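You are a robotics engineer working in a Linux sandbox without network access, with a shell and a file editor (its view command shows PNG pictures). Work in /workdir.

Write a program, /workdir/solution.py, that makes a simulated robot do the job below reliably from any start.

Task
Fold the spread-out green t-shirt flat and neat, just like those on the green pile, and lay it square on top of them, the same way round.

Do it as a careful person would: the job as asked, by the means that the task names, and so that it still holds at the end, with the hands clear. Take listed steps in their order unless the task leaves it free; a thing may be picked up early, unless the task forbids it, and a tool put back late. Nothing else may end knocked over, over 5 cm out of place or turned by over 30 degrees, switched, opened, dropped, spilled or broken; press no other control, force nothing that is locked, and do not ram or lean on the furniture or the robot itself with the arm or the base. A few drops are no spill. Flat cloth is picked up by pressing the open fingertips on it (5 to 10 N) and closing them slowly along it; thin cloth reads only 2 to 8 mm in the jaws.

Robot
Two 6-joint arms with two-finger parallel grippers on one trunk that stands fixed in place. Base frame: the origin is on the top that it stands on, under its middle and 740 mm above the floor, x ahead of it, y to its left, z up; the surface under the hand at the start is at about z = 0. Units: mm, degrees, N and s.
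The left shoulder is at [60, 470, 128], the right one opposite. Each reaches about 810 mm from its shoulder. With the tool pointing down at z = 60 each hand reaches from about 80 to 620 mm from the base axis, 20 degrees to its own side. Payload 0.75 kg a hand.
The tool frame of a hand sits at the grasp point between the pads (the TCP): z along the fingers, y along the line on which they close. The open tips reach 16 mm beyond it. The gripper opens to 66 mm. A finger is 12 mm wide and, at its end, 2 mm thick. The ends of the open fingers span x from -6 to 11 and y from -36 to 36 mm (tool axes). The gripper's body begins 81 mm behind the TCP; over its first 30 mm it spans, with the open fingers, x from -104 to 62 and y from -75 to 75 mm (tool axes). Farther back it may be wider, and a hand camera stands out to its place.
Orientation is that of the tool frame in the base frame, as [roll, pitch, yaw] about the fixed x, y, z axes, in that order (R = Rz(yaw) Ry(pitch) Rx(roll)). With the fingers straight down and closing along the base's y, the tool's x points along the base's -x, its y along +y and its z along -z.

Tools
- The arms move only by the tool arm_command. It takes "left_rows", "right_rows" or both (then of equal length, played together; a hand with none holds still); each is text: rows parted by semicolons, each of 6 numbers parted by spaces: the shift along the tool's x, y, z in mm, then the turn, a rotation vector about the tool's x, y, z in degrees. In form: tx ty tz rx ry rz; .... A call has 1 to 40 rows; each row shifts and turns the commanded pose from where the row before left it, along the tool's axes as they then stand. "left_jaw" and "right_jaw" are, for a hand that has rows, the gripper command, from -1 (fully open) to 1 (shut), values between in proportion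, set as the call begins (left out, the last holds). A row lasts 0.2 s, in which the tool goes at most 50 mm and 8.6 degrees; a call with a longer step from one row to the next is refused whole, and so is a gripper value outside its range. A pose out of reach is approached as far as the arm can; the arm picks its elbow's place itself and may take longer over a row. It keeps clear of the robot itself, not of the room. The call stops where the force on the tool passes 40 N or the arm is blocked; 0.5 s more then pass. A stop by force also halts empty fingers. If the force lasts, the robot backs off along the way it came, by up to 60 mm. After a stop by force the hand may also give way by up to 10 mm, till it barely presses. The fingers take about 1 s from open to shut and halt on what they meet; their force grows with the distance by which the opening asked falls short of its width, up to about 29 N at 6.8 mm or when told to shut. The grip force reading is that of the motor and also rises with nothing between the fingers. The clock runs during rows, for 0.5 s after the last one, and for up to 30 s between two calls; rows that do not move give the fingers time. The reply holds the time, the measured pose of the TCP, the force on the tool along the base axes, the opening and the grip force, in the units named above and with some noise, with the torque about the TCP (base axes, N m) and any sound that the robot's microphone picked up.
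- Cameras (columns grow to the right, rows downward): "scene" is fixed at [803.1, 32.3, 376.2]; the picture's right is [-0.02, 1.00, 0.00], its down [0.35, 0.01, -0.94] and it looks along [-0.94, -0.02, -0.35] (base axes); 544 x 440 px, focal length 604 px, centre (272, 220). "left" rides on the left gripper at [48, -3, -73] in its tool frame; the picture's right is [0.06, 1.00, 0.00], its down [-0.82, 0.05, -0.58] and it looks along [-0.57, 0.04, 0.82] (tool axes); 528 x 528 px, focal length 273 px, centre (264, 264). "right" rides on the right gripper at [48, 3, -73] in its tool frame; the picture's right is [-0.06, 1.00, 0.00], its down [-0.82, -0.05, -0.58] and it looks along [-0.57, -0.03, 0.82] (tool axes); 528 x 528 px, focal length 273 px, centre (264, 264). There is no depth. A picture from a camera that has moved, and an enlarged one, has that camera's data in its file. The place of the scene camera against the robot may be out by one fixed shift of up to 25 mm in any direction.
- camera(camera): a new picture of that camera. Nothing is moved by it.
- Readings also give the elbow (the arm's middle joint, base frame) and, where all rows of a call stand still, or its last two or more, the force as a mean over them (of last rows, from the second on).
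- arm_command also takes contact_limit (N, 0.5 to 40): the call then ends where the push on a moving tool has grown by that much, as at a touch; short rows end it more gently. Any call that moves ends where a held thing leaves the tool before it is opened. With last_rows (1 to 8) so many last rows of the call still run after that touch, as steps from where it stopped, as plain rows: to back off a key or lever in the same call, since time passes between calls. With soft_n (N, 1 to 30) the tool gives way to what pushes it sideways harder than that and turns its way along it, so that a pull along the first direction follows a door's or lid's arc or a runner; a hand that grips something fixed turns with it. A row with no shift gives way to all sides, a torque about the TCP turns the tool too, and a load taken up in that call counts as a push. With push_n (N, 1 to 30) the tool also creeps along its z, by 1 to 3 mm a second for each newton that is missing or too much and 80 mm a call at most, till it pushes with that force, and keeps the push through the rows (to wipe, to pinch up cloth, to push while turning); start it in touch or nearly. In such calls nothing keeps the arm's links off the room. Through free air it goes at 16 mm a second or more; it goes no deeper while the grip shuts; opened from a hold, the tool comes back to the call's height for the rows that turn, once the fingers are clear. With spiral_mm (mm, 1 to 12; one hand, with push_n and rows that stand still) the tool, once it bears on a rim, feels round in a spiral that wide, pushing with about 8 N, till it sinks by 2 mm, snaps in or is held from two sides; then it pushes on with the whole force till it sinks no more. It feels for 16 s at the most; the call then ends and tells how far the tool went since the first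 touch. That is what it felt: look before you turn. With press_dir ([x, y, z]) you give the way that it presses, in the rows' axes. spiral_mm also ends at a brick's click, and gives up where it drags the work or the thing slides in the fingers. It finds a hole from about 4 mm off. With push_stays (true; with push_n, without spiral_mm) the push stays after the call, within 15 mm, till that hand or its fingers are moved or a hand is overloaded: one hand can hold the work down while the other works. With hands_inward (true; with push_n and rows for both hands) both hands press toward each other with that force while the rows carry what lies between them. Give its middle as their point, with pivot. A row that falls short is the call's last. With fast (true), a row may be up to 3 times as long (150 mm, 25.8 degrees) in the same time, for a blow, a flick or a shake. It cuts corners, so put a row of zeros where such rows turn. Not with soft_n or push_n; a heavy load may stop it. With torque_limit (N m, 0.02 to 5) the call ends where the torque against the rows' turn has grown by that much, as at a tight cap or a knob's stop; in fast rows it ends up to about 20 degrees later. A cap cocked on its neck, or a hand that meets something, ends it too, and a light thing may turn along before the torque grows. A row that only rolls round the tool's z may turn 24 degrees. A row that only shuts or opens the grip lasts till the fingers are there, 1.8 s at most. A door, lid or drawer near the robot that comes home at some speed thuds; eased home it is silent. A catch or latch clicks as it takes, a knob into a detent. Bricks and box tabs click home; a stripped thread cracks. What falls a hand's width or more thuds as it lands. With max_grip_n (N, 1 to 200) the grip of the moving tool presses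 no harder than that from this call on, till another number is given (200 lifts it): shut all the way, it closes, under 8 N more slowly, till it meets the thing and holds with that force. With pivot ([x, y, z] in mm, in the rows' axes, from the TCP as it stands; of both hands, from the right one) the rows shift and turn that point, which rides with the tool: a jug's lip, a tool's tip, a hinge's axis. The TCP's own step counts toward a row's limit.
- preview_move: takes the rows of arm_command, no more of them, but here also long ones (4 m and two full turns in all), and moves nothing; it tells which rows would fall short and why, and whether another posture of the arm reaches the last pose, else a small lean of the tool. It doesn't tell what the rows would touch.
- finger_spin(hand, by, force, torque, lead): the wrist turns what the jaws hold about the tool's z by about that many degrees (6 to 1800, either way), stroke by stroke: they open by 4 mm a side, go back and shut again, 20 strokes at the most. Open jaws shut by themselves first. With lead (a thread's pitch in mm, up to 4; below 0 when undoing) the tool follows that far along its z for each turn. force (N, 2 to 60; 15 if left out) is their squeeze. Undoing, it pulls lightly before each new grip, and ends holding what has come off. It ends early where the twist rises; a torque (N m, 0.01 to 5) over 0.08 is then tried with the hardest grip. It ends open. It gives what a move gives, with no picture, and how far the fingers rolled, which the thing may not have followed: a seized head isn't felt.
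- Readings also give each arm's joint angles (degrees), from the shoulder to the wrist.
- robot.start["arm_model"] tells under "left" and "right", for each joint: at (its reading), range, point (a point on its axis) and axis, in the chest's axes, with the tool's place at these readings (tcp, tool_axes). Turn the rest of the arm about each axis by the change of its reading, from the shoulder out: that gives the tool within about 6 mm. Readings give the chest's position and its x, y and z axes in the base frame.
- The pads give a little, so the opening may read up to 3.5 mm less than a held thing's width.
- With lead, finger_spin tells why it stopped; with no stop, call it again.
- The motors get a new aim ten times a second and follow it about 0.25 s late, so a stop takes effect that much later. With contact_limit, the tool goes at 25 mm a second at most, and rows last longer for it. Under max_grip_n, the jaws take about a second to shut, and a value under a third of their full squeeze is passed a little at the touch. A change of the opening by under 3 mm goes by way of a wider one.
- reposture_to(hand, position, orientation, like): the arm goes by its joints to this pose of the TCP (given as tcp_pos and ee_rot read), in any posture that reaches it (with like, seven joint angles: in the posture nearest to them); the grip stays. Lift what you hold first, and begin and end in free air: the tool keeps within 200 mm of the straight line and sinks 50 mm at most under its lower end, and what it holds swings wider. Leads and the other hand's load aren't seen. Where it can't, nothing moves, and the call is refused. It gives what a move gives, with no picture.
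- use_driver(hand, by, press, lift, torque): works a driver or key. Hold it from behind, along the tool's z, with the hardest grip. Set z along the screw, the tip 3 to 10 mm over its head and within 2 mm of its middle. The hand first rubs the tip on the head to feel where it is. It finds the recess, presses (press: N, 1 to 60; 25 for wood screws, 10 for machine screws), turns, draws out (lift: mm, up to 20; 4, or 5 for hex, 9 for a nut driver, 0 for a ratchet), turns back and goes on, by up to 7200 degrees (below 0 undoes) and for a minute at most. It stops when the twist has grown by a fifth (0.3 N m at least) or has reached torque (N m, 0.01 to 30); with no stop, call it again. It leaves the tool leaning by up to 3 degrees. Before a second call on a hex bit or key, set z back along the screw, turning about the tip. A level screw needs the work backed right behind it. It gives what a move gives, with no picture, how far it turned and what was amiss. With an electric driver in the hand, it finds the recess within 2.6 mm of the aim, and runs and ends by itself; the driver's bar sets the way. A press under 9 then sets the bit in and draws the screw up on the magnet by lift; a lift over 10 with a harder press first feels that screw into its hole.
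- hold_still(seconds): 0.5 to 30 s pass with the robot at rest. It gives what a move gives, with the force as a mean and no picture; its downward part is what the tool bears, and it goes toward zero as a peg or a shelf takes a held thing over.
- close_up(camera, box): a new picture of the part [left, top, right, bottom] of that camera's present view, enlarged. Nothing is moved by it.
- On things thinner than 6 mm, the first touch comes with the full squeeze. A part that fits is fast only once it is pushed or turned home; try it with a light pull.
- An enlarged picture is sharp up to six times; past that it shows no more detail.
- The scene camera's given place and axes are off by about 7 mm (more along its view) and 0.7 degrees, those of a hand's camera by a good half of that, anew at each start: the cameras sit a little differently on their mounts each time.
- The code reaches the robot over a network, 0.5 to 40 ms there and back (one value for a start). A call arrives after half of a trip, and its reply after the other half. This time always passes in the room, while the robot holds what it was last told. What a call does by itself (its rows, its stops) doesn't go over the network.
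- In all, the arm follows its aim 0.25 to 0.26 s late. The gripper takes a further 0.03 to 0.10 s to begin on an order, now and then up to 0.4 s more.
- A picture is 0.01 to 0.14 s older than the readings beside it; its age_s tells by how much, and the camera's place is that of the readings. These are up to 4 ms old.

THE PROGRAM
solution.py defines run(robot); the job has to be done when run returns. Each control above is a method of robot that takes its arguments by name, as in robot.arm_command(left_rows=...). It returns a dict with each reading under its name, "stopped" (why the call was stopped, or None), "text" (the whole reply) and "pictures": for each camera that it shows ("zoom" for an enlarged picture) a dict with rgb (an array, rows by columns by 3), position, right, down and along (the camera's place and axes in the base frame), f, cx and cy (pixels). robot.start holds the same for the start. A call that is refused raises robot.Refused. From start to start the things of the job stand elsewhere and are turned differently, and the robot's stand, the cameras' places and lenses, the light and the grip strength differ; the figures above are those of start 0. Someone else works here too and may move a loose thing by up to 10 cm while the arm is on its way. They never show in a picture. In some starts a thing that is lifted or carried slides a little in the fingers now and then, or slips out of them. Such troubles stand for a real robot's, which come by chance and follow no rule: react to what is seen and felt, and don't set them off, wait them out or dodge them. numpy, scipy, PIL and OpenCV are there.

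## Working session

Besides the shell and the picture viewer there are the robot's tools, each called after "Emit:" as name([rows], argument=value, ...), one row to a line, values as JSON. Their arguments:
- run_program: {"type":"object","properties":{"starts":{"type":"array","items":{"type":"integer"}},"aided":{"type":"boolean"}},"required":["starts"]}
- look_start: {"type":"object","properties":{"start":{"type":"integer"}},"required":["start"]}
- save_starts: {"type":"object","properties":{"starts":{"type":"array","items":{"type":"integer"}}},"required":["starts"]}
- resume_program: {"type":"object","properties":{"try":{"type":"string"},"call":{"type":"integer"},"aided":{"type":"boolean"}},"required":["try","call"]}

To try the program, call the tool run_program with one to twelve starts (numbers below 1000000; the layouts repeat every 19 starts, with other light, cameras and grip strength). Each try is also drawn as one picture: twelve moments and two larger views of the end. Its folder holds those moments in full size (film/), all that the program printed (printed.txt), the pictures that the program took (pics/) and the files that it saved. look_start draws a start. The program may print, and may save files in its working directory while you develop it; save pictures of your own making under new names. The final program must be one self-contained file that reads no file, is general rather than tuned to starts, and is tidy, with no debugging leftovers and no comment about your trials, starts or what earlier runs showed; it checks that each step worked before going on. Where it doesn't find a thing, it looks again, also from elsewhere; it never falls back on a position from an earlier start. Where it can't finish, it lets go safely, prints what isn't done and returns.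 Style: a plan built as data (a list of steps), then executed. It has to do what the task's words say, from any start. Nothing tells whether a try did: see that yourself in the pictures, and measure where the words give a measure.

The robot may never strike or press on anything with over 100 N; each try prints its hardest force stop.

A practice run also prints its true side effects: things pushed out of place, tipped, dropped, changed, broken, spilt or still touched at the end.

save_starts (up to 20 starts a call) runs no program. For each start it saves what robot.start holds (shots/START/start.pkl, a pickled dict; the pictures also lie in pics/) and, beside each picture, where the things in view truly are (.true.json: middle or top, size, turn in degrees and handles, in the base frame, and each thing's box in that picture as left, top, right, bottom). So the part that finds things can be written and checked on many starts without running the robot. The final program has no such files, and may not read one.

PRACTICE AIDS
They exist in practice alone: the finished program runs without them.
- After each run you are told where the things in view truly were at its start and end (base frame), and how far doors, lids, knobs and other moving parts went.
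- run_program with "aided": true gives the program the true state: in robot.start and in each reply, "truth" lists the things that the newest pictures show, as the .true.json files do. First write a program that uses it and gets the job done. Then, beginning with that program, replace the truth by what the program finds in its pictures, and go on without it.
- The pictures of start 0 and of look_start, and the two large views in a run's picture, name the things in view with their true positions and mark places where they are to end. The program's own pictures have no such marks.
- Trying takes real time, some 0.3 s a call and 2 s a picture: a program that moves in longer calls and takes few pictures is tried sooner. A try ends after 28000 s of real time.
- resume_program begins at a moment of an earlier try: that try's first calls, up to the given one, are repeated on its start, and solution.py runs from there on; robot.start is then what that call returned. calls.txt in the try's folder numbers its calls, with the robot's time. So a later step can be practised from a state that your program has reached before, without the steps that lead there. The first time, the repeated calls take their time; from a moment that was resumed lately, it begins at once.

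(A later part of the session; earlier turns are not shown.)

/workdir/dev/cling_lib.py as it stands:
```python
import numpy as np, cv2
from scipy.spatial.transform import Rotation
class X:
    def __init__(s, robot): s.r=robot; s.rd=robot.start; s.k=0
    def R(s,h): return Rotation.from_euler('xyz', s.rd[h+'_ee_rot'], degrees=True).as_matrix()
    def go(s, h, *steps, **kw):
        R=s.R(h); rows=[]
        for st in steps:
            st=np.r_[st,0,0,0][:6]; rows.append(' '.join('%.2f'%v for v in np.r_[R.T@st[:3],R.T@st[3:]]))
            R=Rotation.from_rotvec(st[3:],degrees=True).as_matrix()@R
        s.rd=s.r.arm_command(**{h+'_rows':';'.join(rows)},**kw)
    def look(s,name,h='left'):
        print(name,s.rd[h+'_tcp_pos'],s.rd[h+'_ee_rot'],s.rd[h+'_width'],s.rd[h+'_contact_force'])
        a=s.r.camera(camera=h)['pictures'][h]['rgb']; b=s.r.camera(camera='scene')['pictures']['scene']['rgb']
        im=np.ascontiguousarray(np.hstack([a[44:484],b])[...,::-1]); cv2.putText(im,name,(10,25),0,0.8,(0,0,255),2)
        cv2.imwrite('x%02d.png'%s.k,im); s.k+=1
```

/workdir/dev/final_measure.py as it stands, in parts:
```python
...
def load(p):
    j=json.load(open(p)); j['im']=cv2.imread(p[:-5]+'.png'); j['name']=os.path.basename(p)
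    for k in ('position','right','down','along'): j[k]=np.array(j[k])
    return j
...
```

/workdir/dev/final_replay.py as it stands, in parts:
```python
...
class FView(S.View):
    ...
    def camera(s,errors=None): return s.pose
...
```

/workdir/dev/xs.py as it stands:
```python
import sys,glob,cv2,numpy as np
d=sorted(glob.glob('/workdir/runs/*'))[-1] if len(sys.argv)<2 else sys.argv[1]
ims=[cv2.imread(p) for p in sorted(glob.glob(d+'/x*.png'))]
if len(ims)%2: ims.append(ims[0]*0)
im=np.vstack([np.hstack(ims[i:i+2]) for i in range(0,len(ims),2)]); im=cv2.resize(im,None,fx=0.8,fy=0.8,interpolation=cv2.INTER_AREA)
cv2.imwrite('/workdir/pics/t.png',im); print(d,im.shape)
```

View /workdir/pics/t.png

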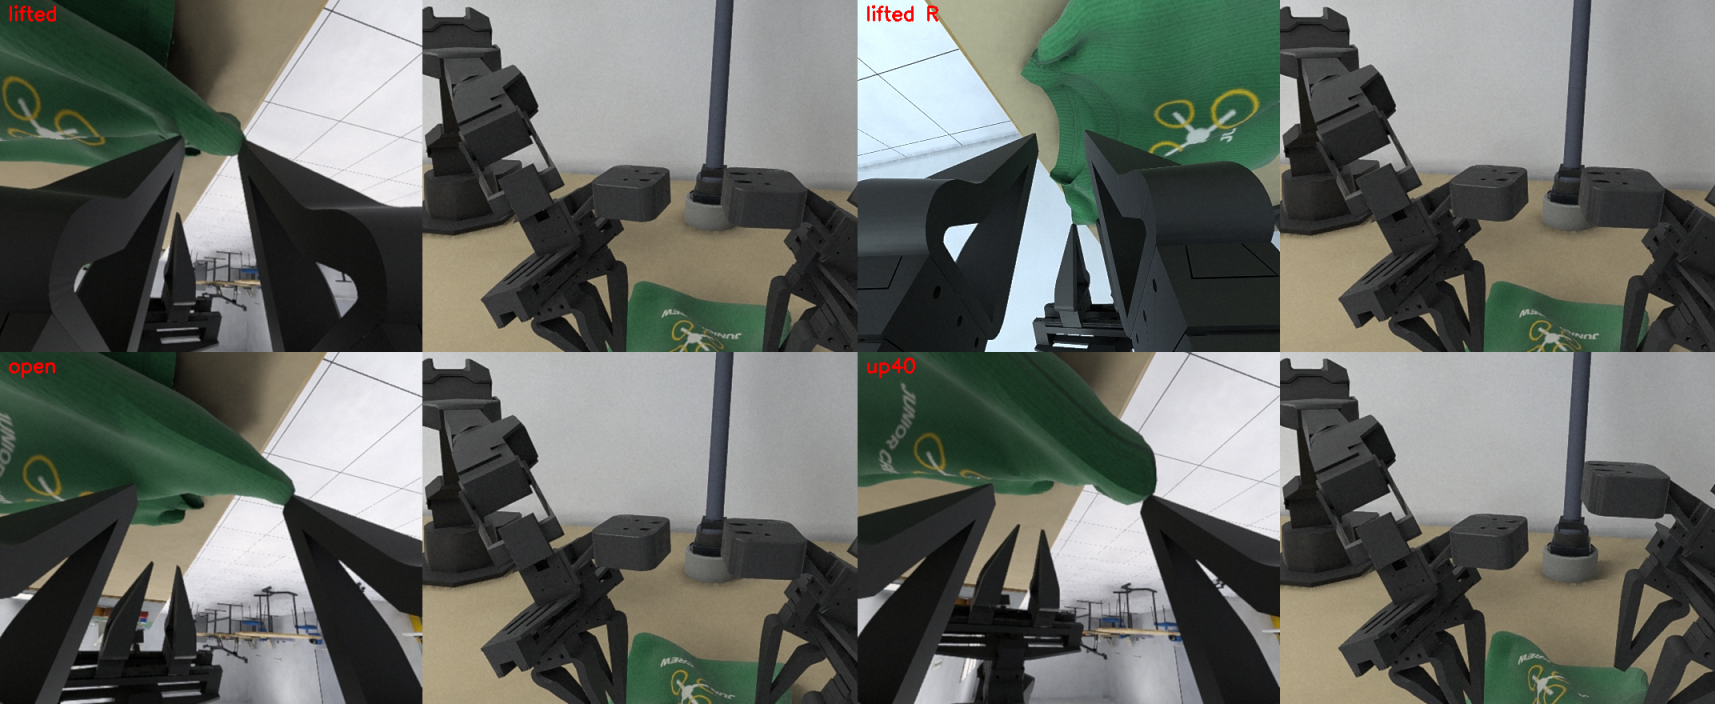

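View /workdir/pics/t2.png

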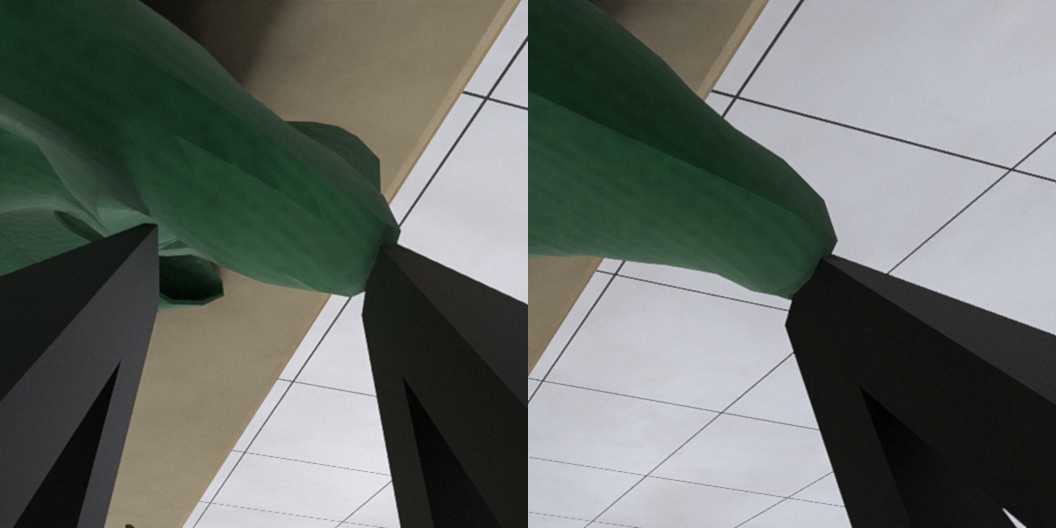

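```bash
cd /workdir && cat dev/cling_lib.py > solution.py; cat >> solution.py <<'E'
def run(robot):
    x=X(robot)
    x.go('left',[0,0,-30],[-10,0,-28],[-10,0,-22],[0,0,0]); x.look('down')
    x.go('left',[20,0,22],[0,0,29],[0,0,29]); x.look('up again')
    x.go('left',[0,0,0],left_jaw=1); x.look('shut')
    x.go('left',[0,0,0],left_jaw=0.27); x.look('reopened')
    x.go('left',[0,0,25],[0,0,0],[0,0,-50],[0,0,0],[0,0,50],[0,0,0],[0,0,-25],[0,0,0],fast=True); x.look('shaken')
    x.go('left',[0,0,0,0,0,8],[0,0,0,0,0,8],[0,0,0,0,0,8],[0,0,0,0,0,8],[0,0,0,0,0,8]); x.look('rolled+')
E
```

```text
(no output)
```

Emit:
resume_program(try="048_start264733", call=103, aided=true)

```text
start 264733: the program ran to its end; ended at 183 s after 18 calls; force stops 0; side effects: none; picture: runs/050_start264733/film.png
truly, at the start (base frame, mm): green t-shirt middle [320.0, -40.0, 2.0], its own corners (two of the hem, then the upper outer ends) [[80.0, 114.0, 2.0], [98.0, -219.0, 2.0], [449.0, -285.0, 3.0], [421.0, 219.0, 3.0]], the middle of its top edge [523.0, -28.0, 2.0], 100% lying open; folded green t-shirt middle [374.0, 359.0, 52.0], turned 90.0 degrees; folded green t-shirt middle [368.0, 365.0, 31.0], turned 91.0 degrees; folded green t-shirt middle [365.0, 361.0, 10.0], turned 89.0 degrees
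truly, at the end (base frame, mm): green t-shirt middle [412.0, 13.0, 14.0], its own corners (two of the hem, then the upper outer ends) [[488.0, 35.0, 12.0], [481.0, -21.0, 10.0], [397.0, 16.0, 18.0], [456.0, -18.0, 20.0]], the middle of its top edge [527.0, 4.0, 2.0], 29% lying open
down [507.2, 78.1, 34.9] [-179.6, 27.1, 102.7] 24.1 [2.9, -1.2, 3.4]
up again [523.2, 77.7, 91.1] [-177.9, 25.8, 103.6] 24.1 [0.7, -0.6, -4.4]
shut [523.5, 77.9, 92.0] [-178.0, 25.8, 103.4] 0.0 [6.5, -4.4, -1.8]
reopened [523.5, 78.4, 92.2] [-178.1, 25.6, 103.4] 24.1 [-5.9, 3.3, -1.6]
shaken [528.2, 75.5, 101.4] [-178.6, 26.1, 103.1] 24.1 [8.1, -5.1, 1.8]
rolled+ [526.3, 78.1, 95.3] [-178.0, 25.7, 143.3] 24.1 [11.4, -8.0, -0.8]
```

```bash
cd /workdir && python3 dev/xs.py
```

```text
/workdir/runs/050_start264733 (1056, 1715, 3)
```

View /workdir/pics/t.png

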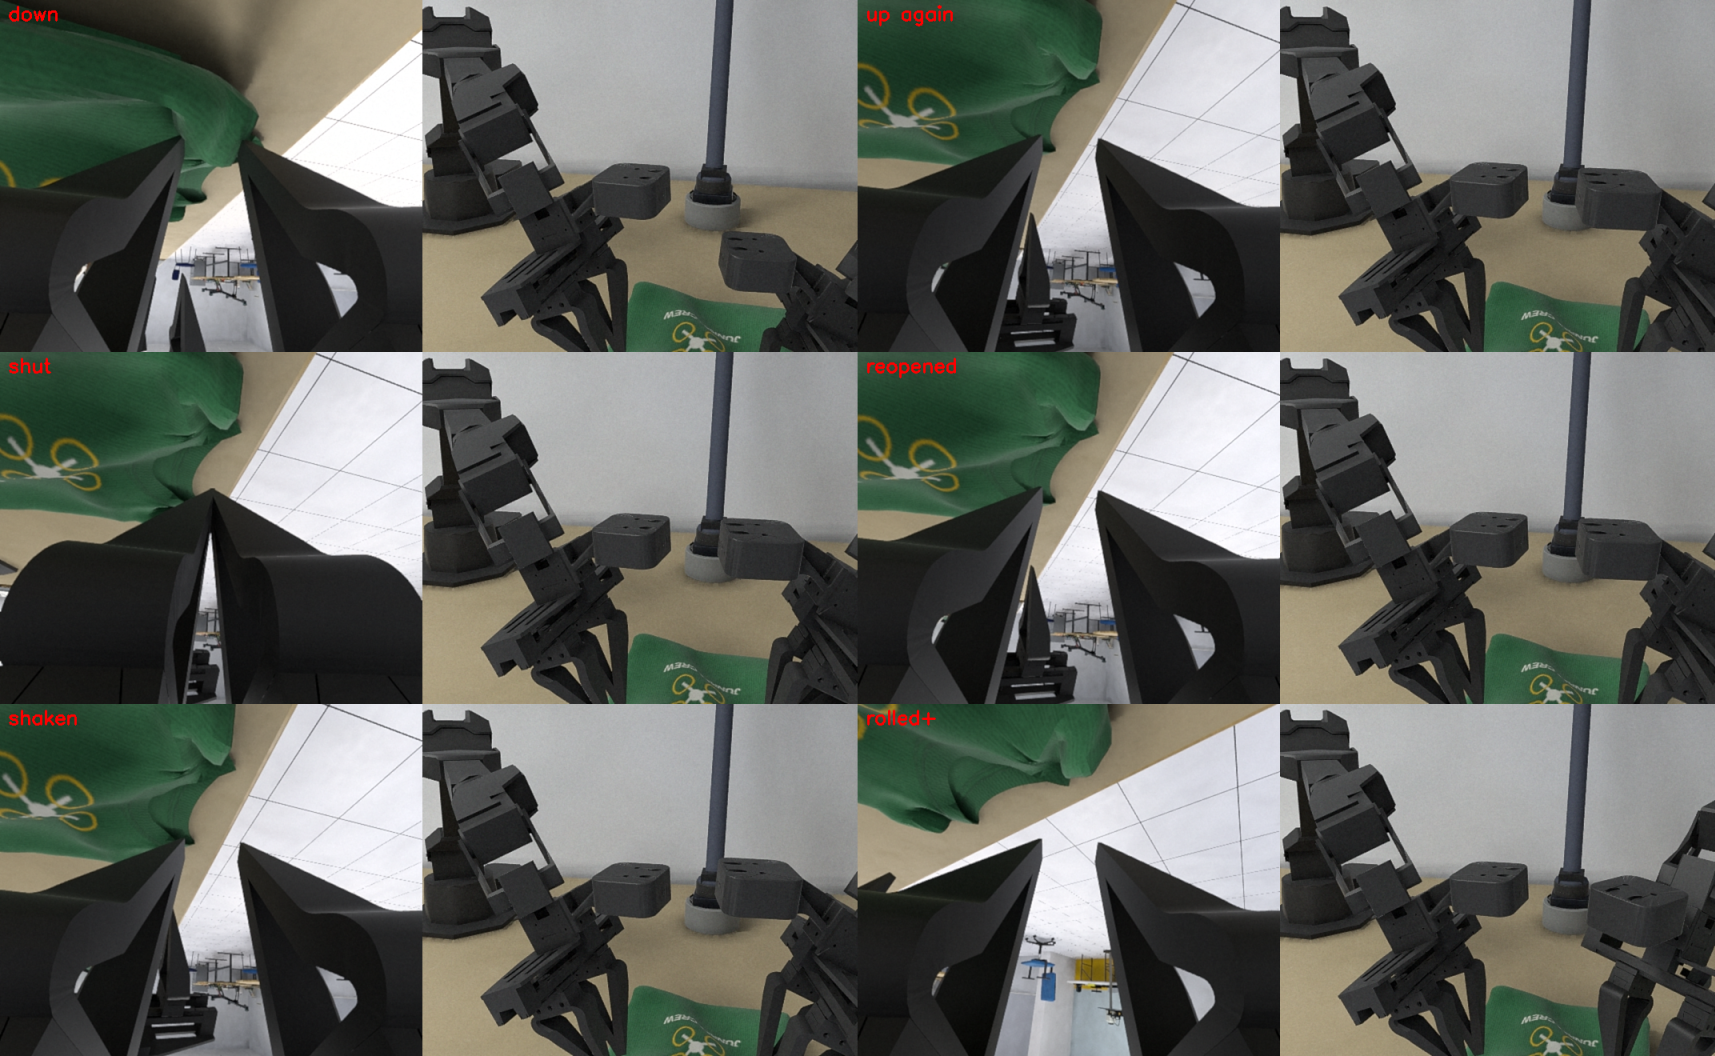

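```bash
cd /workdir && grep -l -i "gave up\|While trying\|Traceback" runs/*/printed.txt | while read f; do echo "$f: $(grep -i "gave up\|While trying" $f | head -3 | cut -c1-150 | tr '\n' '|')"; done; grep -l "TROUBLE" runs/*/notes.txt 2>/dev/null | while read f; do echo "$f: $(grep "TROUBLE\|RETRY" $f | cut -c1-80 | tr '\n' '|')"; done
```

```text
runs/014_start7/printed.txt: 
runs/015_start11/printed.txt: 
runs/036_start204/printed.txt: While trying to draw the pile within reach: a move was cut short (stopped in row 32 (left hand): the force on the tool passed its limit at 40 N (the r|Gave up, as no folded shirt shows its print there. Not done: draw the pile within reach; lay the shirt on the pile; put the pile back; take the hands |
runs/037_start223/printed.txt: While trying to draw the pile within reach: a move was cut short (stopped in row 5 (left hand): the force on the tool passed its limit at 40 N (the re|
runs/037_start225/printed.txt: While trying to put the pile back: the pile is not back in its place.|
runs/038_start227/printed.txt: While trying to fold the right side in: the cloth does not lie where it should.|Gave up, as the shirt has lost its shape. Not done: fold the right side in; fold the upper half over; turn the folded shirt sideways; draw the pile wi|
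runs/042_start305/printed.txt: While trying to lay the shirt on the pile: the right hand holds too little cloth.|
runs/042_start311/printed.txt: While trying to turn the folded shirt sideways: the right hand holds too little cloth.|
runs/043_start316/printed.txt: While trying to fold the left side in: the right hand holds too little cloth.|
runs/045_start321/printed.txt: While trying to turn the folded shirt sideways: the right hand holds too little cloth.|While trying to lay the shirt on the pile: the right hand holds too little cloth.|
runs/047_start334/printed.txt: While trying to lay the shirt on the pile: the right hand holds too little cloth.|
runs/047_start337/printed.txt: While trying to fold the left side in: the left hand holds too little cloth.|
runs/048_start264733/printed.txt: While trying to turn the folded shirt sideways: the shirt has been moved.|Gave up, as what was taken for the pile is not the size of a folded shirt. Not done: turn the folded shirt sideways; draw the pile within reach; lay t|
runs/011_start118/notes.txt: [53] t=91.0 real=481 TROUBLE a move was cut short (out of reach) | l tip [461.5 |
runs/011_start137/notes.txt: [34] t=50.6 real=308 TROUBLE no edge there | l tip [398.8 299.8 384. ] aim [400.|
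runs/011_start156/notes.txt: [48] t=81.1 real=487 TROUBLE the right hand cannot reach [512. 122.   3.] | l ti|
runs/011_start175/notes.txt: [34] t=50.7 real=291 TROUBLE no edge there | l tip [398.3 301.  385.1] aim [400.|
runs/011_start4/notes.txt: [39] t=63.2 real=237 TROUBLE the left hand cannot reach [ 86. 136.  25.] | l tip|
runs/011_start42/notes.txt: [34] t=50.9 real=311 TROUBLE the left hand cannot reach [187. 137.  73.] | l tip|
runs/011_start61/notes.txt: [86] t=148.6 real=825 TROUBLE a move was cut short (out of reach) | l tip [511.1|
runs/011_start80/notes.txt: [34] t=51.2 real=302 TROUBLE no edge there | l tip [397.  299.2 383.9] aim [400.|
runs/011_start99/notes.txt: [54] t=90.0 real=536 TROUBLE a move was cut short (stopped in row 8 (left hand):|
runs/012_start1/notes.txt: [98] TROUBLE the shirt has been moved t=160.1 real=952 | l [248.5 -6.7 73.6] aim|
runs/012_start10/notes.txt: [78] TROUBLE the shirt has been moved t=122.2 real=715 | l [459.3 39.5 70.9] aim|
runs/012_start2/notes.txt: [98] TROUBLE the shirt has been moved t=163.2 real=1010 | l [249.5 1.7 72.6] aim|
runs/012_start3/notes.txt: [77] TROUBLE the shirt has been moved t=121.8 real=723 | l [458.8 79.8 68.5] aim|
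runs/012_start4/notes.txt: [98] TROUBLE the shirt has been moved t=163.4 real=960 | l [247. 3.1 73.5] aim [|
runs/012_start5/notes.txt: [44] TROUBLE the shirt has been moved t=62.5 real=291 | l [445.8 151.4 67.6] aim|
runs/012_start7/notes.txt: [44] TROUBLE the shirt has been moved t=63.2 real=308 | l [448.7 157.3 67.4] aim|
runs/012_start8/notes.txt: [99] TROUBLE the shirt has been moved t=164.7 real=973 | l [246.4 10.3 76. ] aim|
runs/013_start5/notes.txt: [46] TROUBLE the shirt has been moved t=64.2 real=342 | l [471.8 150.6 65.4] aim|
runs/018_start5/notes.txt: [126] TROUBLE the left hand cannot reach [284. 95. 306.] t=188.1 |
runs/019_start0/notes.txt: [114] TROUBLE a move was cut short (out of reach) t=162.6 | l [304.2 -66.4 52.8]|
runs/020_start0/notes.txt: [113] TROUBLE the left hand cannot reach [270. -89. 36.] t=161.7 | l [265.2 -75.|
runs/021_start0/notes.txt: [140] TROUBLE the shirt has been moved t=220.6 | l [380.7 137.2 76.1] aim [379.2|
runs/022_start0/notes.txt: [140] TROUBLE the shirt has been moved t=220.7 | l [372.5 126.7 79. ] aim [371.9|
runs/033_start191/notes.txt: [188] TROUBLE what was taken for the pile is not the size of a folded shirt t=32|
runs/033_start192/notes.txt: [187] TROUBLE what was taken for the pile is not the size of a folded shirt t=31|
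runs/033_start193/notes.txt: [190] TROUBLE no folded shirt shows its print there t=331.0 |
runs/033_start199/notes.txt: [172] TROUBLE the left hand cannot reach [344. -32. 3.] t=283.2 | l [337.5 -0.9 |
runs/033_start200/notes.txt: [190] TROUBLE no folded shirt shows its print there t=315.4 |
runs/034_start196/notes.txt: [158] TROUBLE the shirt has been moved t=266.8 | l [184.5 29.4 74.5] aim [185.5 |
runs/034_start197/notes.txt: [98] TROUBLE the left hand holds no cloth t=167.5 | l [82.4 81.1 5. ] aim [88.3 |
runs/034_start200/notes.txt: [90] TROUBLE a move was cut short (out of reach) t=150.2 | l [76.7 41.5 78. ] ai|
runs/034_start201/notes.txt: [137] TROUBLE what was taken for the pile is not the size of a folded shirt t=23|
runs/036_start204/notes.txt: [140] RETRY a move was cut short (stopped in row 32 (left hand): the force on th|[160] TROUBLE no folded shirt shows its print there t=276.6 |
runs/038_start227/notes.txt: [88] RETRY the cloth does not lie where it should t=139.9 |[101] TROUBLE the shirt has lost its shape t=160.3 |
```

```bash
cd /workdir && cut -c1-170 runs/038_start227/notes.txt | sed -n 1,30p; sed -n 52,82p runs/038_start227/calls.txt; ls runs | grep start227; python3 - <<'E'
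import pickle
L=pickle.load(open('runs/038_start227/log.pkl','rb'))
for i,(n,kw,r,aim) in enumerate(L['log'][55:80],56): print(i,n,r.get('t'),{k:v for k,v in kw.items() if 'rows' not in k},r.get('left_tcp_pos'),r.get('left_width'),r.get('right_width'))
print(L['states'].keys())
E
```

```text
[0] T {'HEM_ALLOWANCE': -4.0, 'SLEEVE_ALLOWANCE': 6.0} 
[0] STEP 0 
[18] fits [0.5 0.7 0.9 1. 0.6 0.8 0.5 1.3 0.5 0.6 0.7 0.9] t=17.6 
[24] pile [381.6 457.8] 1.4 220 182 56.0 
[24] STEP 1 
[26] sighted left n 20 miss 0.5 shift -0.2 
[27] sighted right n 20 miss 0.9 shift -0.5 
[31] shut t=39.3 | l [426.5 216.5 2.7] aim [431.4 220.2 2.7] Fz 6.9 w 2.7 | r [426.4 -157.8 9. ] aim [427.9 -157.3 6.3] Fz 2.4 w 40.0 
[33] shut t=42.6 | l [426.7 216.6 2.7] aim [431.4 220.2 2.7] Fz 7.1 w 2.7 | r [423.7 -151.5 4. ] aim [427.9 -157.3 4. ] Fz 8.4 w 2.4 
[37] down t=52.8 | l [140.3 189.6 9.5] aim [140.1 182.1 12. ] Fz 1.8 w 2.4 | r [142.2 -188.7 9.6] aim [140.1 -182.1 12. ] Fz 1.9 w 2.4 
[46] LOOK flipped t=63.1 TRUE top 21 mid [260, 0, 4] neck [69, 0, 2] own [[487, 161, 2], [483, -164, 7], [145, -229, 13], [152, 236, 13]] corners [[483, -164, 7], [487, 1
[46] face down [48.2 2.1] -0.6 miss [4.1 12.8 15. ] 
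[46] STEP 2 
[49] sighted left n 22 miss 2.5 shift -2.0 
[50] sighted right n 23 miss 9.3 shift -0.8 
[54] shut t=77.9 | l [479.2 149. 2.4] aim [482. 155.1 2.4] Fz 8.8 w 2.4 | r [152.9 219.5 8.2] aim [156.5 223.8 14.3] Fz 3.5 w 38.1 
[56] shut t=81.1 | l [479.2 149.2 2.4] aim [482. 155.1 2.4] Fz 7.8 w 2.4 | r [166.9 222.1 8.2] aim [156.5 223.8 8.2] Fz 7.8 w 2.7 
[58] down t=86.3 | l [481.3 40.3 11.4] aim [480.9 35.8 19. ] Fz 3.4 w 2.2 | r [171.1 -32.3 12.1] aim [169.9 -31.2 19. ] Fz 3.4 w 2.4 
[67] LOOK side0 t=101.4 TRUE top 28 mid [262, -30, 6] neck [68, -4, 2] own [[482, 37, 19], [486, -155, 12], [153, -230, 13], [164, -62, 15]] corners [[486, -155, 12], [48
[67] slid [-0.2 -2.8] 1.6 over 88 edges [[77, 83, 82, 84, 85, 86, 87], [130, 234, 220, 160, 161, 160, 160]] 
[67] STEP 3 
[70] sighted right n 21 miss 2.4 shift -1.8 
[71] sighted left n 23 miss 5.8 shift -0.7 
[75] shut t=116.5 | l [153. -211.8 4.8] aim [151.8 -218.7 16. ] Fz 3.3 w 37.5 | r [474.6 -144.6 4.2] aim [478.7 -151.2 4.2] Fz 9.0 w 2.4 
[77] shut t=119.7 | l [164.7 -214.1 4.6] aim [151.8 -218.7 4.6] Fz 8.7 w 2.7 | r [474.5 -144.6 4.2] aim [478.7 -151.2 4.2] Fz 8.8 w 2.4 
[79] down t=125.0 | l [168.2 24.7 12.9] aim [165.9 19.8 19. ] Fz 3.2 w 2.7 | r [471.4 -38.2 11.6] aim [474.6 -34.2 19. ] Fz 1.8 w 2.4 
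[88] LOOK side1 ONPILE top 342 pile [374 459] 0 neck [-181. -505.] corners [[-28 -493] [-152 -441] [-212 -566] [-102 -643]] hem [[-103 -636] [-161 -582]] 
[88] RETRY the cloth does not lie where it should t=139.9 
[95] pile [381.7 457.8] 0.9 220 182 56.0 
[101] again [22.3 57.3 85.1] 
52 74.9 s arm_command
53 76.6 s arm_command
54 77.9 s arm_command
55 79.6 s arm_command
56 81.1 s arm_command
57 82.8 s arm_command
58 86.3 s arm_command
59 87.3 s arm_command
60 88.4 s arm_command
61 93.6 s arm_command
62 100.0 s arm_command
63 100.0 s camera
64 100.0 s camera
65 101.4 s arm_command
66 101.4 s camera
67 101.5 s camera
68 107.2 s arm_command
69 111.1 s arm_command
70 111.1 s camera
71 111.2 s camera
72 112.4 s arm_command
73 113.3 s arm_command
74 115.0 s arm_command
75 116.5 s arm_command
76 118.2 s arm_command
77 119.7 s arm_command
78 121.5 s arm_command
79 125.0 s arm_command
80 125.9 s arm_command
81 127.0 s arm_command
82 133.2 s arm_command
038_start227
56 arm_command 81.1 {'push_n': 7.0, 'press_dir': [0.5770981881113397, 0.0036337592623031253, 0.8166666866428631], 'right_jaw': 1.0} [477.0, 149.4, 16.8] 2.4 2.7
57 arm_command 82.8 {} [474.1, 122.0, 46.0] 2.2 2.7
58 arm_command 86.3 {} [476.5, 41.6, 25.4] 2.2 2.4
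59 arm_command 87.3 {'left_jaw': 0.2727272727272727, 'right_jaw': 0.2727272727272727} [474.9, 42.3, 22.2] 24.3 24.3
60 arm_command 88.4 {} [473.8, 34.2, 88.7] 24.3 24.6
61 arm_command 93.6 {'left_jaw': -1.0} [389.8, 164.0, 350.2] 65.6 24.6
62 arm_command 100.0 {'right_jaw': -1.0} [388.9, 165.0, 349.9] 65.6 65.9
63 camera None {'camera': 'left'} None None None
64 camera None {'camera': 'right'} None None None
65 arm_command 101.4 {'left_jaw': -1.0, 'right_jaw': -1.0} [220.1, 164.5, 358.6] 65.6 65.9
66 camera None {'camera': 'left'} None None None
67 camera None {'camera': 'right'} None None None
68 arm_command 107.2 {'right_jaw': -1.0} [219.9, 165.8, 358.1] 65.6 65.9
69 arm_command 111.1 {'left_jaw': -1.0} [145.6, -197.3, 69.9] 65.6 65.9
70 camera None {'camera': 'right'} None None None
71 camera None {'camera': 'left'} None None None
72 arm_command 112.4 {'right_jaw': -0.09090909090909083, 'left_jaw': -0.1515151515151516} [141.9, -202.1, 30.8] 37.5 35.9
73 arm_command 113.3 {} [142.4, -204.0, 17.7] 37.5 35.9
74 arm_command 115.0 {'push_n': 7.0, 'press_dir': [-0.0062129856632150175, 0.004073887820894646, 0.9999724007427264]} [142.3, -204.2, 17.7] 37.5 35.6
75 arm_command 116.5 {'push_n': 7.0, 'press_dir': [-0.0062129856632150175, 0.004073887820894646, 0.9999724007427264], 'right_jaw': 1.0} [142.3, -204.4, 17.7] 37.5 2.4
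76 arm_command 118.2 {'push_n': 7.0, 'press_dir': [0.5409114535432068, -0.005731921992483843, 0.8410600124224475]} [142.2, -208.2, 17.4] 37.5 2.4
77 arm_command 119.7 {'push_n': 7.0, 'press_dir': [0.5409114535432068, -0.005731921992483843, 0.8410600124224475], 'left_jaw': 1.0} [153.6, -206.7, 17.3] 2.7 2.4
78 arm_command 121.5 {} [159.0, -134.3, 72.0] 2.7 2.4
79 arm_command 125.0 {} [163.4, 19.5, 30.8] 2.7 2.4
80 arm_command 125.9 {'left_jaw': 0.2727272727272727, 'right_jaw': 0.2727272727272727} [162.4, 19.8, 29.7] 23.8 24.3
dict_keys([0, 1, 2, 3])
```

```bash
cd /workdir && cat >> dev/cling_lib.py <<'E'
    def both(s,*steps,**kw):
        a={}
        for h in ('left','right'):
            R=s.R(h); a[h+'_rows']=';'.join(' '.join('%.2f'%v for v in np.r_[R.T@np.array(st,float),0,0,0]) for st in steps)
        s.rd=s.r.arm_command(**a,**kw)
    def pair(s,name,opening=24):
        P=[]
        for k,o in enumerate((None,66)):
            if o: s.both([0,0,0],left_jaw=-1,right_jaw=-1)
            for h in ('left','right'):
                im=s.r.camera(camera=h)['pictures'][h]['rgb'][...,::-1]; cv2.imwrite(f'p_{name}_{h}_{k}.png',im)
            print(name,k,s.rd['left_tcp_pos'],s.rd['right_tcp_pos'],s.rd['left_width'],s.rd['right_width'])
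        j=1-2*opening/66; s.both([0,0,0],left_jaw=j,right_jaw=j)
E
cat dev/cling_lib.py > solution.py; cat >> solution.py <<'E'
def run(robot):
    x=X(robot)
    for k in range(3):
        x.pair('a%d'%k)
        x.both([0,0,-29],[0,0,-29],[0,-8,-22],[0,0,0]); x.both([0,8,22],[0,0,29],[0,0,29])
E
cat > dev/ps.py <<'E'
import sys,glob,cv2,numpy as np
d=sorted(glob.glob('/workdir/runs/*'))[-1] if len(sys.argv)<2 else sys.argv[1]
ps=sorted(glob.glob(d+'/p_*.png')); ims=[cv2.imread(p)[:400] for p in ps]
for p,i in zip(ps,ims): cv2.putText(i,p.split('/')[-1][2:-4],(10,25),0,0.8,(0,0,255),2)
im=np.vstack([np.hstack(ims[i:i+4]) for i in range(0,len(ims),4)]); im=cv2.resize(im,None,fx=0.8,fy=0.8,interpolation=cv2.INTER_AREA)
cv2.imwrite('/workdir/pics/t.png',im); print(d,im.shape)
E
```

```text
(no output)
```

Emit:
resume_program(try="038_start227", call=81, aided=true)

```text
start 227: the program ran to its end; ended at 143 s after 24 calls; force stops 0; side effects: ct tee is still touched; picture: runs/051_start227/film.png
truly, at the start (base frame, mm): green t-shirt middle [278.0, 35.0, 2.0], its own corners (two of the hem, then the upper outer ends) [[48.0, 203.0, 2.0], [45.0, -130.0, 2.0], [391.0, -218.0, 3.0], [395.0, 286.0, 3.0]], the middle of its top edge [481.0, 33.0, 2.0], 100% lying open; folded green t-shirt middle [374.0, 459.0, 52.0], turned 90.0 degrees; folded green t-shirt middle [368.0, 465.0, 31.0], turned 91.0 degrees; folded green t-shirt middle [365.0, 461.0, 10.0], turned 89.0 degrees
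truly, at the end (base frame, mm): green t-shirt middle [262.0, -2.0, 10.0], its own corners (two of the hem, then the upper outer ends) [[483.0, 27.0, 19.0], [476.0, -39.0, 81.0], [163.0, 64.0, 17.0], [160.0, -65.0, 10.0]], the middle of its top edge [68.0, -4.0, 2.0], 50% lying open
a0 0 [160.6, 31.0, 93.1] [466.4, -33.1, 82.0] 23.8 24.3
a0 1 [160.6, 31.2, 94.7] [466.5, -32.6, 84.8] 65.9 65.9
a1 0 [160.5, 28.2, 94.8] [470.5, -33.0, 84.9] 24.0 23.5
a1 1 [160.6, 28.2, 95.8] [470.2, -32.4, 85.6] 65.9 65.9
a2 0 [160.2, 27.7, 92.5] [470.6, -31.5, 80.0] 24.6 24.6
a2 1 [160.4, 27.0, 95.0] [470.6, -31.2, 81.1] 65.6 65.9
```

```bash
cd /workdir && python3 dev/ps.py
```

```text
/workdir/runs/051_start227 (960, 1690, 3)
```

View /workdir/pics/t.png

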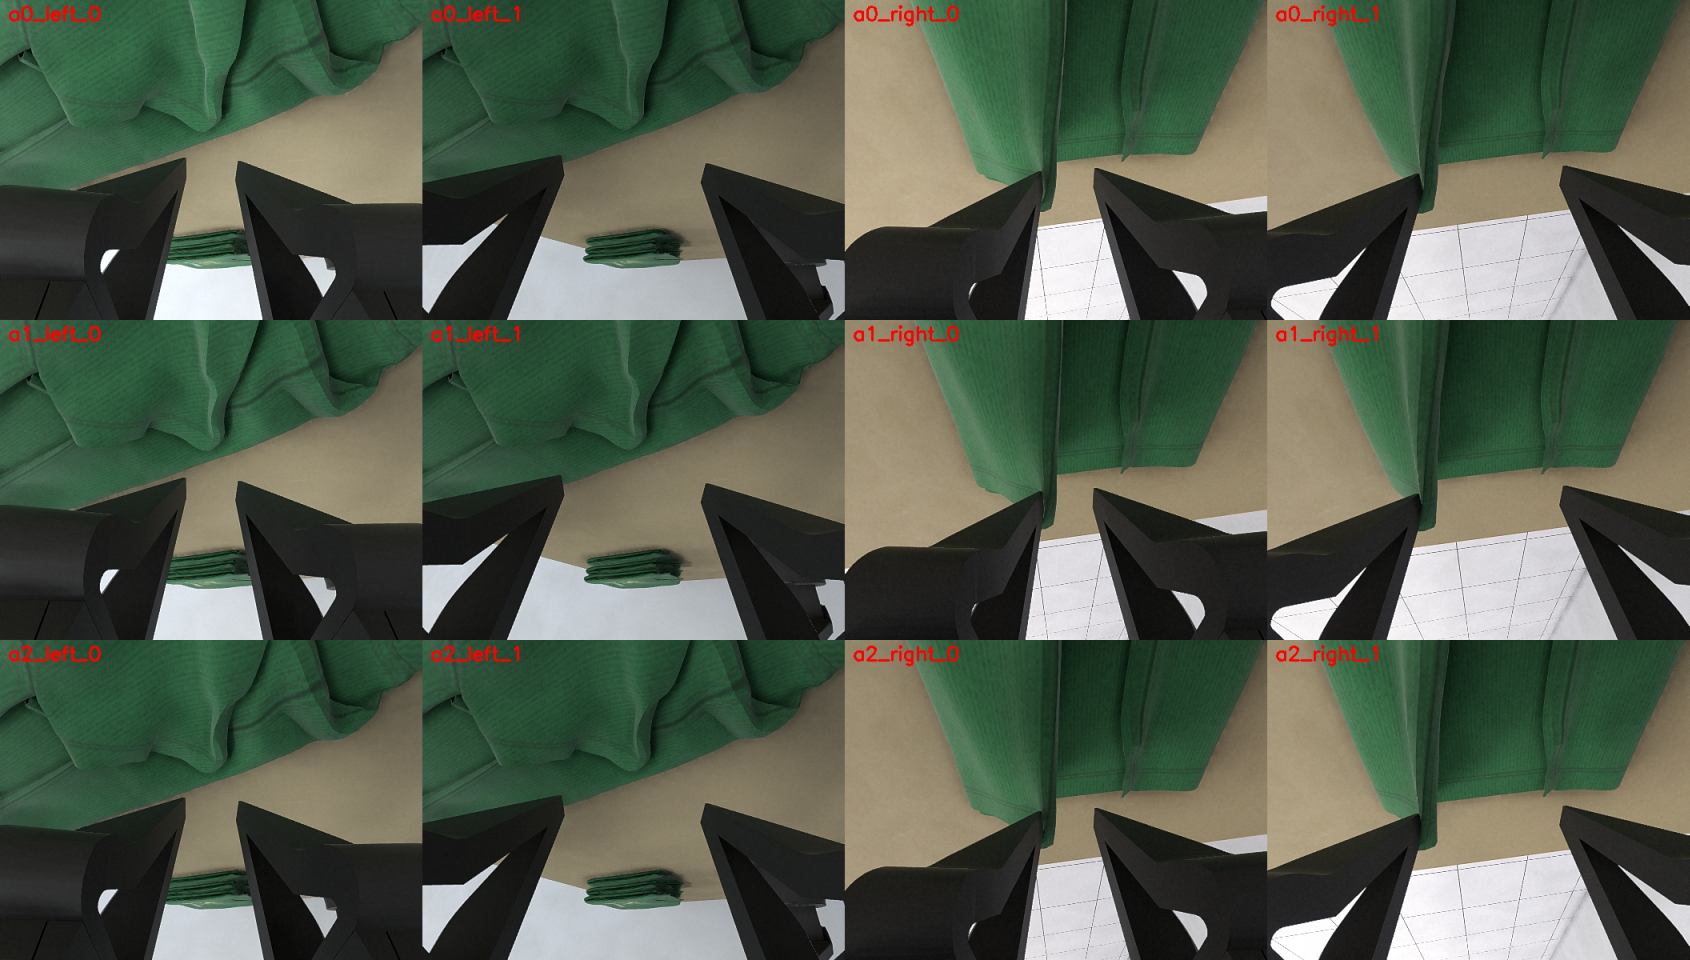

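```bash
cd /workdir && cat dev/cling_lib.py > solution.py; cat >> solution.py <<'E'
def run(robot):
    x=X(robot); h='right'
    z=robot.close_up(camera=h,box=[180,140,330,290])['pictures']['zoom']['rgb']; cv2.imwrite('zoom.png',z[...,::-1])
    x.go(h,[0,0,0],right_jaw=1); x.go(h,[0,0,0],right_jaw=0.27); x.look('shut, reopened',h)
    x.go(h,[0,0,-40],[0,0,0]); x.go(h,[0,0,60],[0,0,0],[0,0,-60],[0,0,0],[0,0,40],[0,0,0],fast=True); x.look('shaken',h)
    x.go(h,[0,0,-29],[0,0,-29],[0,-8,-22],[0,0,0]); x.go(h,*[[0,0,0]]*5,push_n=5); x.look('pressed',h)
    x.go(h,[0,8,22],[0,0,29],[0,0,29]); x.look('up',h)
    x.go(h,[0,0,-29],[0,0,-29],[0,-8,-22],[0,0,0]); x.go(h,[15,0,0],[15,0,0],[0,0,30],[0,0,30]); x.look('out at the hem',h)
    x.go(h,[-15,0,0],[-15,0,0]); x.go(h,*[[0,0,0,0,0,8]]*5); x.look('rolled',h)
E
```

```text
(no output)
```

Emit:
resume_program(try="038_start227", call=81, aided=true)

```text
start 227: the program ran to its end; ended at 141 s after 24 calls; force stops 0; side effects: none; picture: runs/052_start227/film.png
truly, at the start (base frame, mm): green t-shirt middle [278.0, 35.0, 2.0], its own corners (two of the hem, then the upper outer ends) [[48.0, 203.0, 2.0], [45.0, -130.0, 2.0], [391.0, -218.0, 3.0], [395.0, 286.0, 3.0]], the middle of its top edge [481.0, 33.0, 2.0], 100% lying open; folded green t-shirt middle [374.0, 459.0, 52.0], turned 90.0 degrees; folded green t-shirt middle [368.0, 465.0, 31.0], turned 91.0 degrees; folded green t-shirt middle [365.0, 461.0, 10.0], turned 89.0 degrees
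truly, at the end (base frame, mm): green t-shirt middle [280.0, -2.0, 8.0], its own corners (two of the hem, then the upper outer ends) [[500.0, 34.0, 19.0], [505.0, -15.0, 14.0], [183.0, 61.0, 16.0], [180.0, -69.0, 10.0]], the middle of its top edge [85.0, -10.0, 2.0], 50% lying open
shut, reopened [466.6, -32.7, 85.7] [173.9, 9.7, -178.5] 23.8 [-0.4, -0.4, -3.7]
shaken [465.4, -30.9, 90.8] [173.3, 10.2, -178.5] 23.8 [-3.5, -4.0, -2.9]
pressed [470.9, -35.3, 20.9] [172.0, 11.3, -178.8] 24.0 [-7.6, -8.4, 8.7]
up [471.4, -30.5, 71.8] [173.9, 9.7, -178.6] 23.8 [1.5, 1.5, -3.8]
out at the hem [506.2, -37.7, 58.8] [173.2, 10.2, -178.8] 23.8 [-4.8, -4.7, -3.5]
rolled [473.0, -34.8, 66.0] [173.6, 10.7, -138.6] 23.8 [-7.2, -7.6, -1.6]
```

```bash
cd /workdir && python3 dev/xs.py; cp $(ls -d runs/* | tail -1)/zoom.png pics/t2.png
```

```text
/workdir/runs/052_start227 (1056, 1715, 3)
```

View /workdir/pics/t.png

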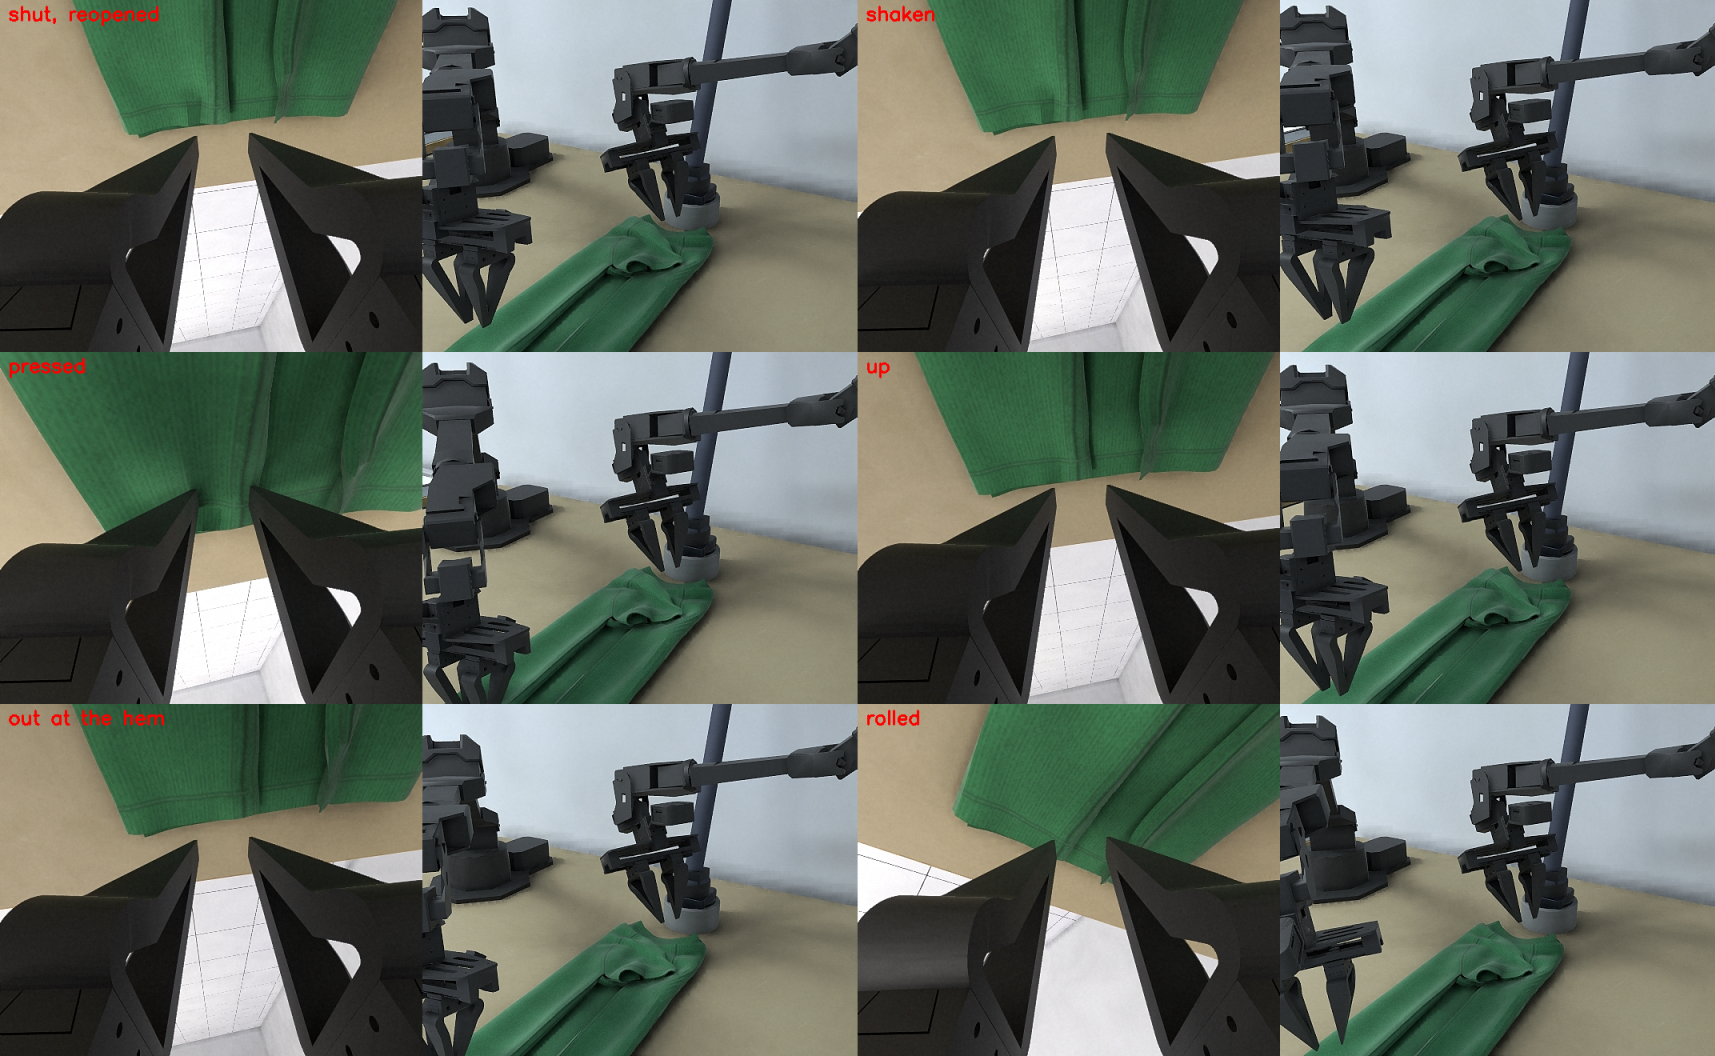

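View /workdir/pics/t2.png

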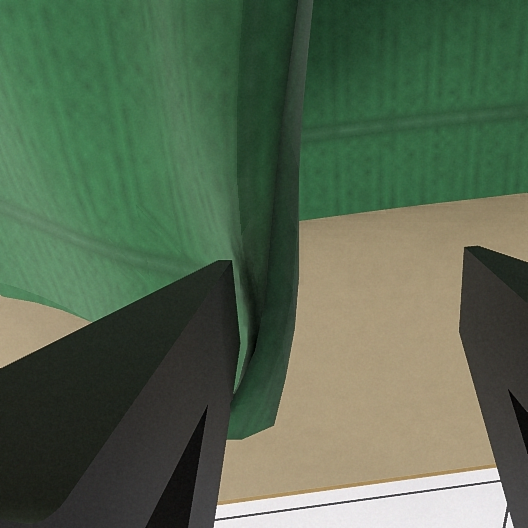

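```bash
cd /workdir && cat dev/cling_lib.py > solution.py; cat >> solution.py <<'E'
def run(robot):
    x=X(robot); h='left' if robot.start['left_tcp_pos'][0]>400 else 'right'
    for k in range(3):
        x.both([0,0,0],left_jaw=1,right_jaw=1); print(x.rd['t'],x.rd['left_width'],x.rd['right_width']); x.look('shut',h)
        x.both([0,0,0],left_jaw=0.27,right_jaw=0.27); x.look('reopened',h)
E
```

```text
(no output)
```

Emit:
resume_program(try="048_start264733", call=103, aided=true)

```text
start 264733: the program ran to its end; ended at 182 s after 18 calls; force stops 0; side effects: ct tee is still touched; picture: runs/053_start264733/film.png
truly, at the start (base frame, mm): green t-shirt middle [320.0, -40.0, 2.0], its own corners (two of the hem, then the upper outer ends) [[80.0, 114.0, 2.0], [98.0, -219.0, 2.0], [449.0, -285.0, 3.0], [421.0, 219.0, 3.0]], the middle of its top edge [523.0, -28.0, 2.0], 100% lying open; folded green t-shirt middle [374.0, 359.0, 52.0], turned 90.0 degrees; folded green t-shirt middle [368.0, 365.0, 31.0], turned 91.0 degrees; folded green t-shirt middle [365.0, 361.0, 10.0], turned 89.0 degrees
truly, at the end (base frame, mm): green t-shirt middle [414.0, 13.0, 18.0], its own corners (two of the hem, then the upper outer ends) [[488.0, 35.0, 17.0], [481.0, -21.0, 11.0], [399.0, 17.0, 18.0], [465.0, -11.0, 16.0]], the middle of its top edge [529.0, 5.0, 2.0], 29% lying open
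175.1 1.3 0.0
shut [519.3, 80.5, 94.9] [-177.9, 25.7, 103.4] 1.3 [-1.2, 1.2, -4.2]
reopened [519.0, 80.5, 95.1] [-177.9, 25.7, 103.3] 24.1 [1.1, -0.6, 0.8]
178.2 0.0 0.0
shut [518.8, 80.6, 95.1] [-177.9, 25.6, 103.2] 0.0 [0.2, -0.2, 2.1]
reopened [519.7, 80.2, 95.2] [-178.1, 25.8, 103.4] 24.1 [1.9, -1.9, 0.4]
180.7 0.0 0.0
shut [519.7, 80.3, 95.1] [-178.1, 25.8, 103.4] 0.0 [2.4, -0.5, -0.1]
reopened [519.7, 80.5, 95.0] [-178.1, 25.7, 103.4] 24.1 [0.1, 0.1, -0.7]
```

```bash
cd /workdir && python3 dev/xs.py; cp pics/t.png pics/t2.png
```

```text
/workdir/runs/053_start264733 (1056, 1715, 3)
```

Emit:
resume_program(try="038_start227", call=81, aided=true)

```text
start 227: the program ran to its end; ended at 134 s after 18 calls; force stops 0; side effects: none; picture: runs/054_start227/film.png
truly, at the start (base frame, mm): green t-shirt middle [278.0, 35.0, 2.0], its own corners (two of the hem, then the upper outer ends) [[48.0, 203.0, 2.0], [45.0, -130.0, 2.0], [391.0, -218.0, 3.0], [395.0, 286.0, 3.0]], the middle of its top edge [481.0, 33.0, 2.0], 100% lying open; folded green t-shirt middle [374.0, 459.0, 52.0], turned 90.0 degrees; folded green t-shirt middle [368.0, 465.0, 31.0], turned 91.0 degrees; folded green t-shirt middle [365.0, 461.0, 10.0], turned 89.0 degrees
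truly, at the end (base frame, mm): green t-shirt middle [262.0, -1.0, 8.0], its own corners (two of the hem, then the upper outer ends) [[483.0, 27.0, 19.0], [485.0, -22.0, 16.0], [168.0, 65.0, 18.0], [161.0, -64.0, 10.0]], the middle of its top edge [68.0, -4.0, 2.0], 50% lying open
128.1 0.0 1.9
shut [466.5, -32.8, 84.4] [173.9, 9.8, -178.4] 1.9 [8.7, 9.8, -0.1]
reopened [466.8, -32.7, 85.7] [173.9, 9.7, -178.5] 23.8 [-0.7, -0.3, -5.0]
130.4 0.0 0.0
shut [466.6, -32.7, 86.3] [173.8, 9.8, -178.5] 0.0 [0.3, -1.0, -3.5]
reopened [466.6, -32.6, 86.7] [173.8, 9.8, -178.5] 24.0 [0.9, 0.0, -3.1]
132.5 0.0 0.0
shut [466.5, -32.4, 87.2] [173.7, 9.8, -178.5] 0.0 [5.8, 6.2, -1.2]
reopened [466.5, -32.3, 87.5] [173.6, 9.8, -178.5] 24.0 [6.8, 7.0, -0.6]
```

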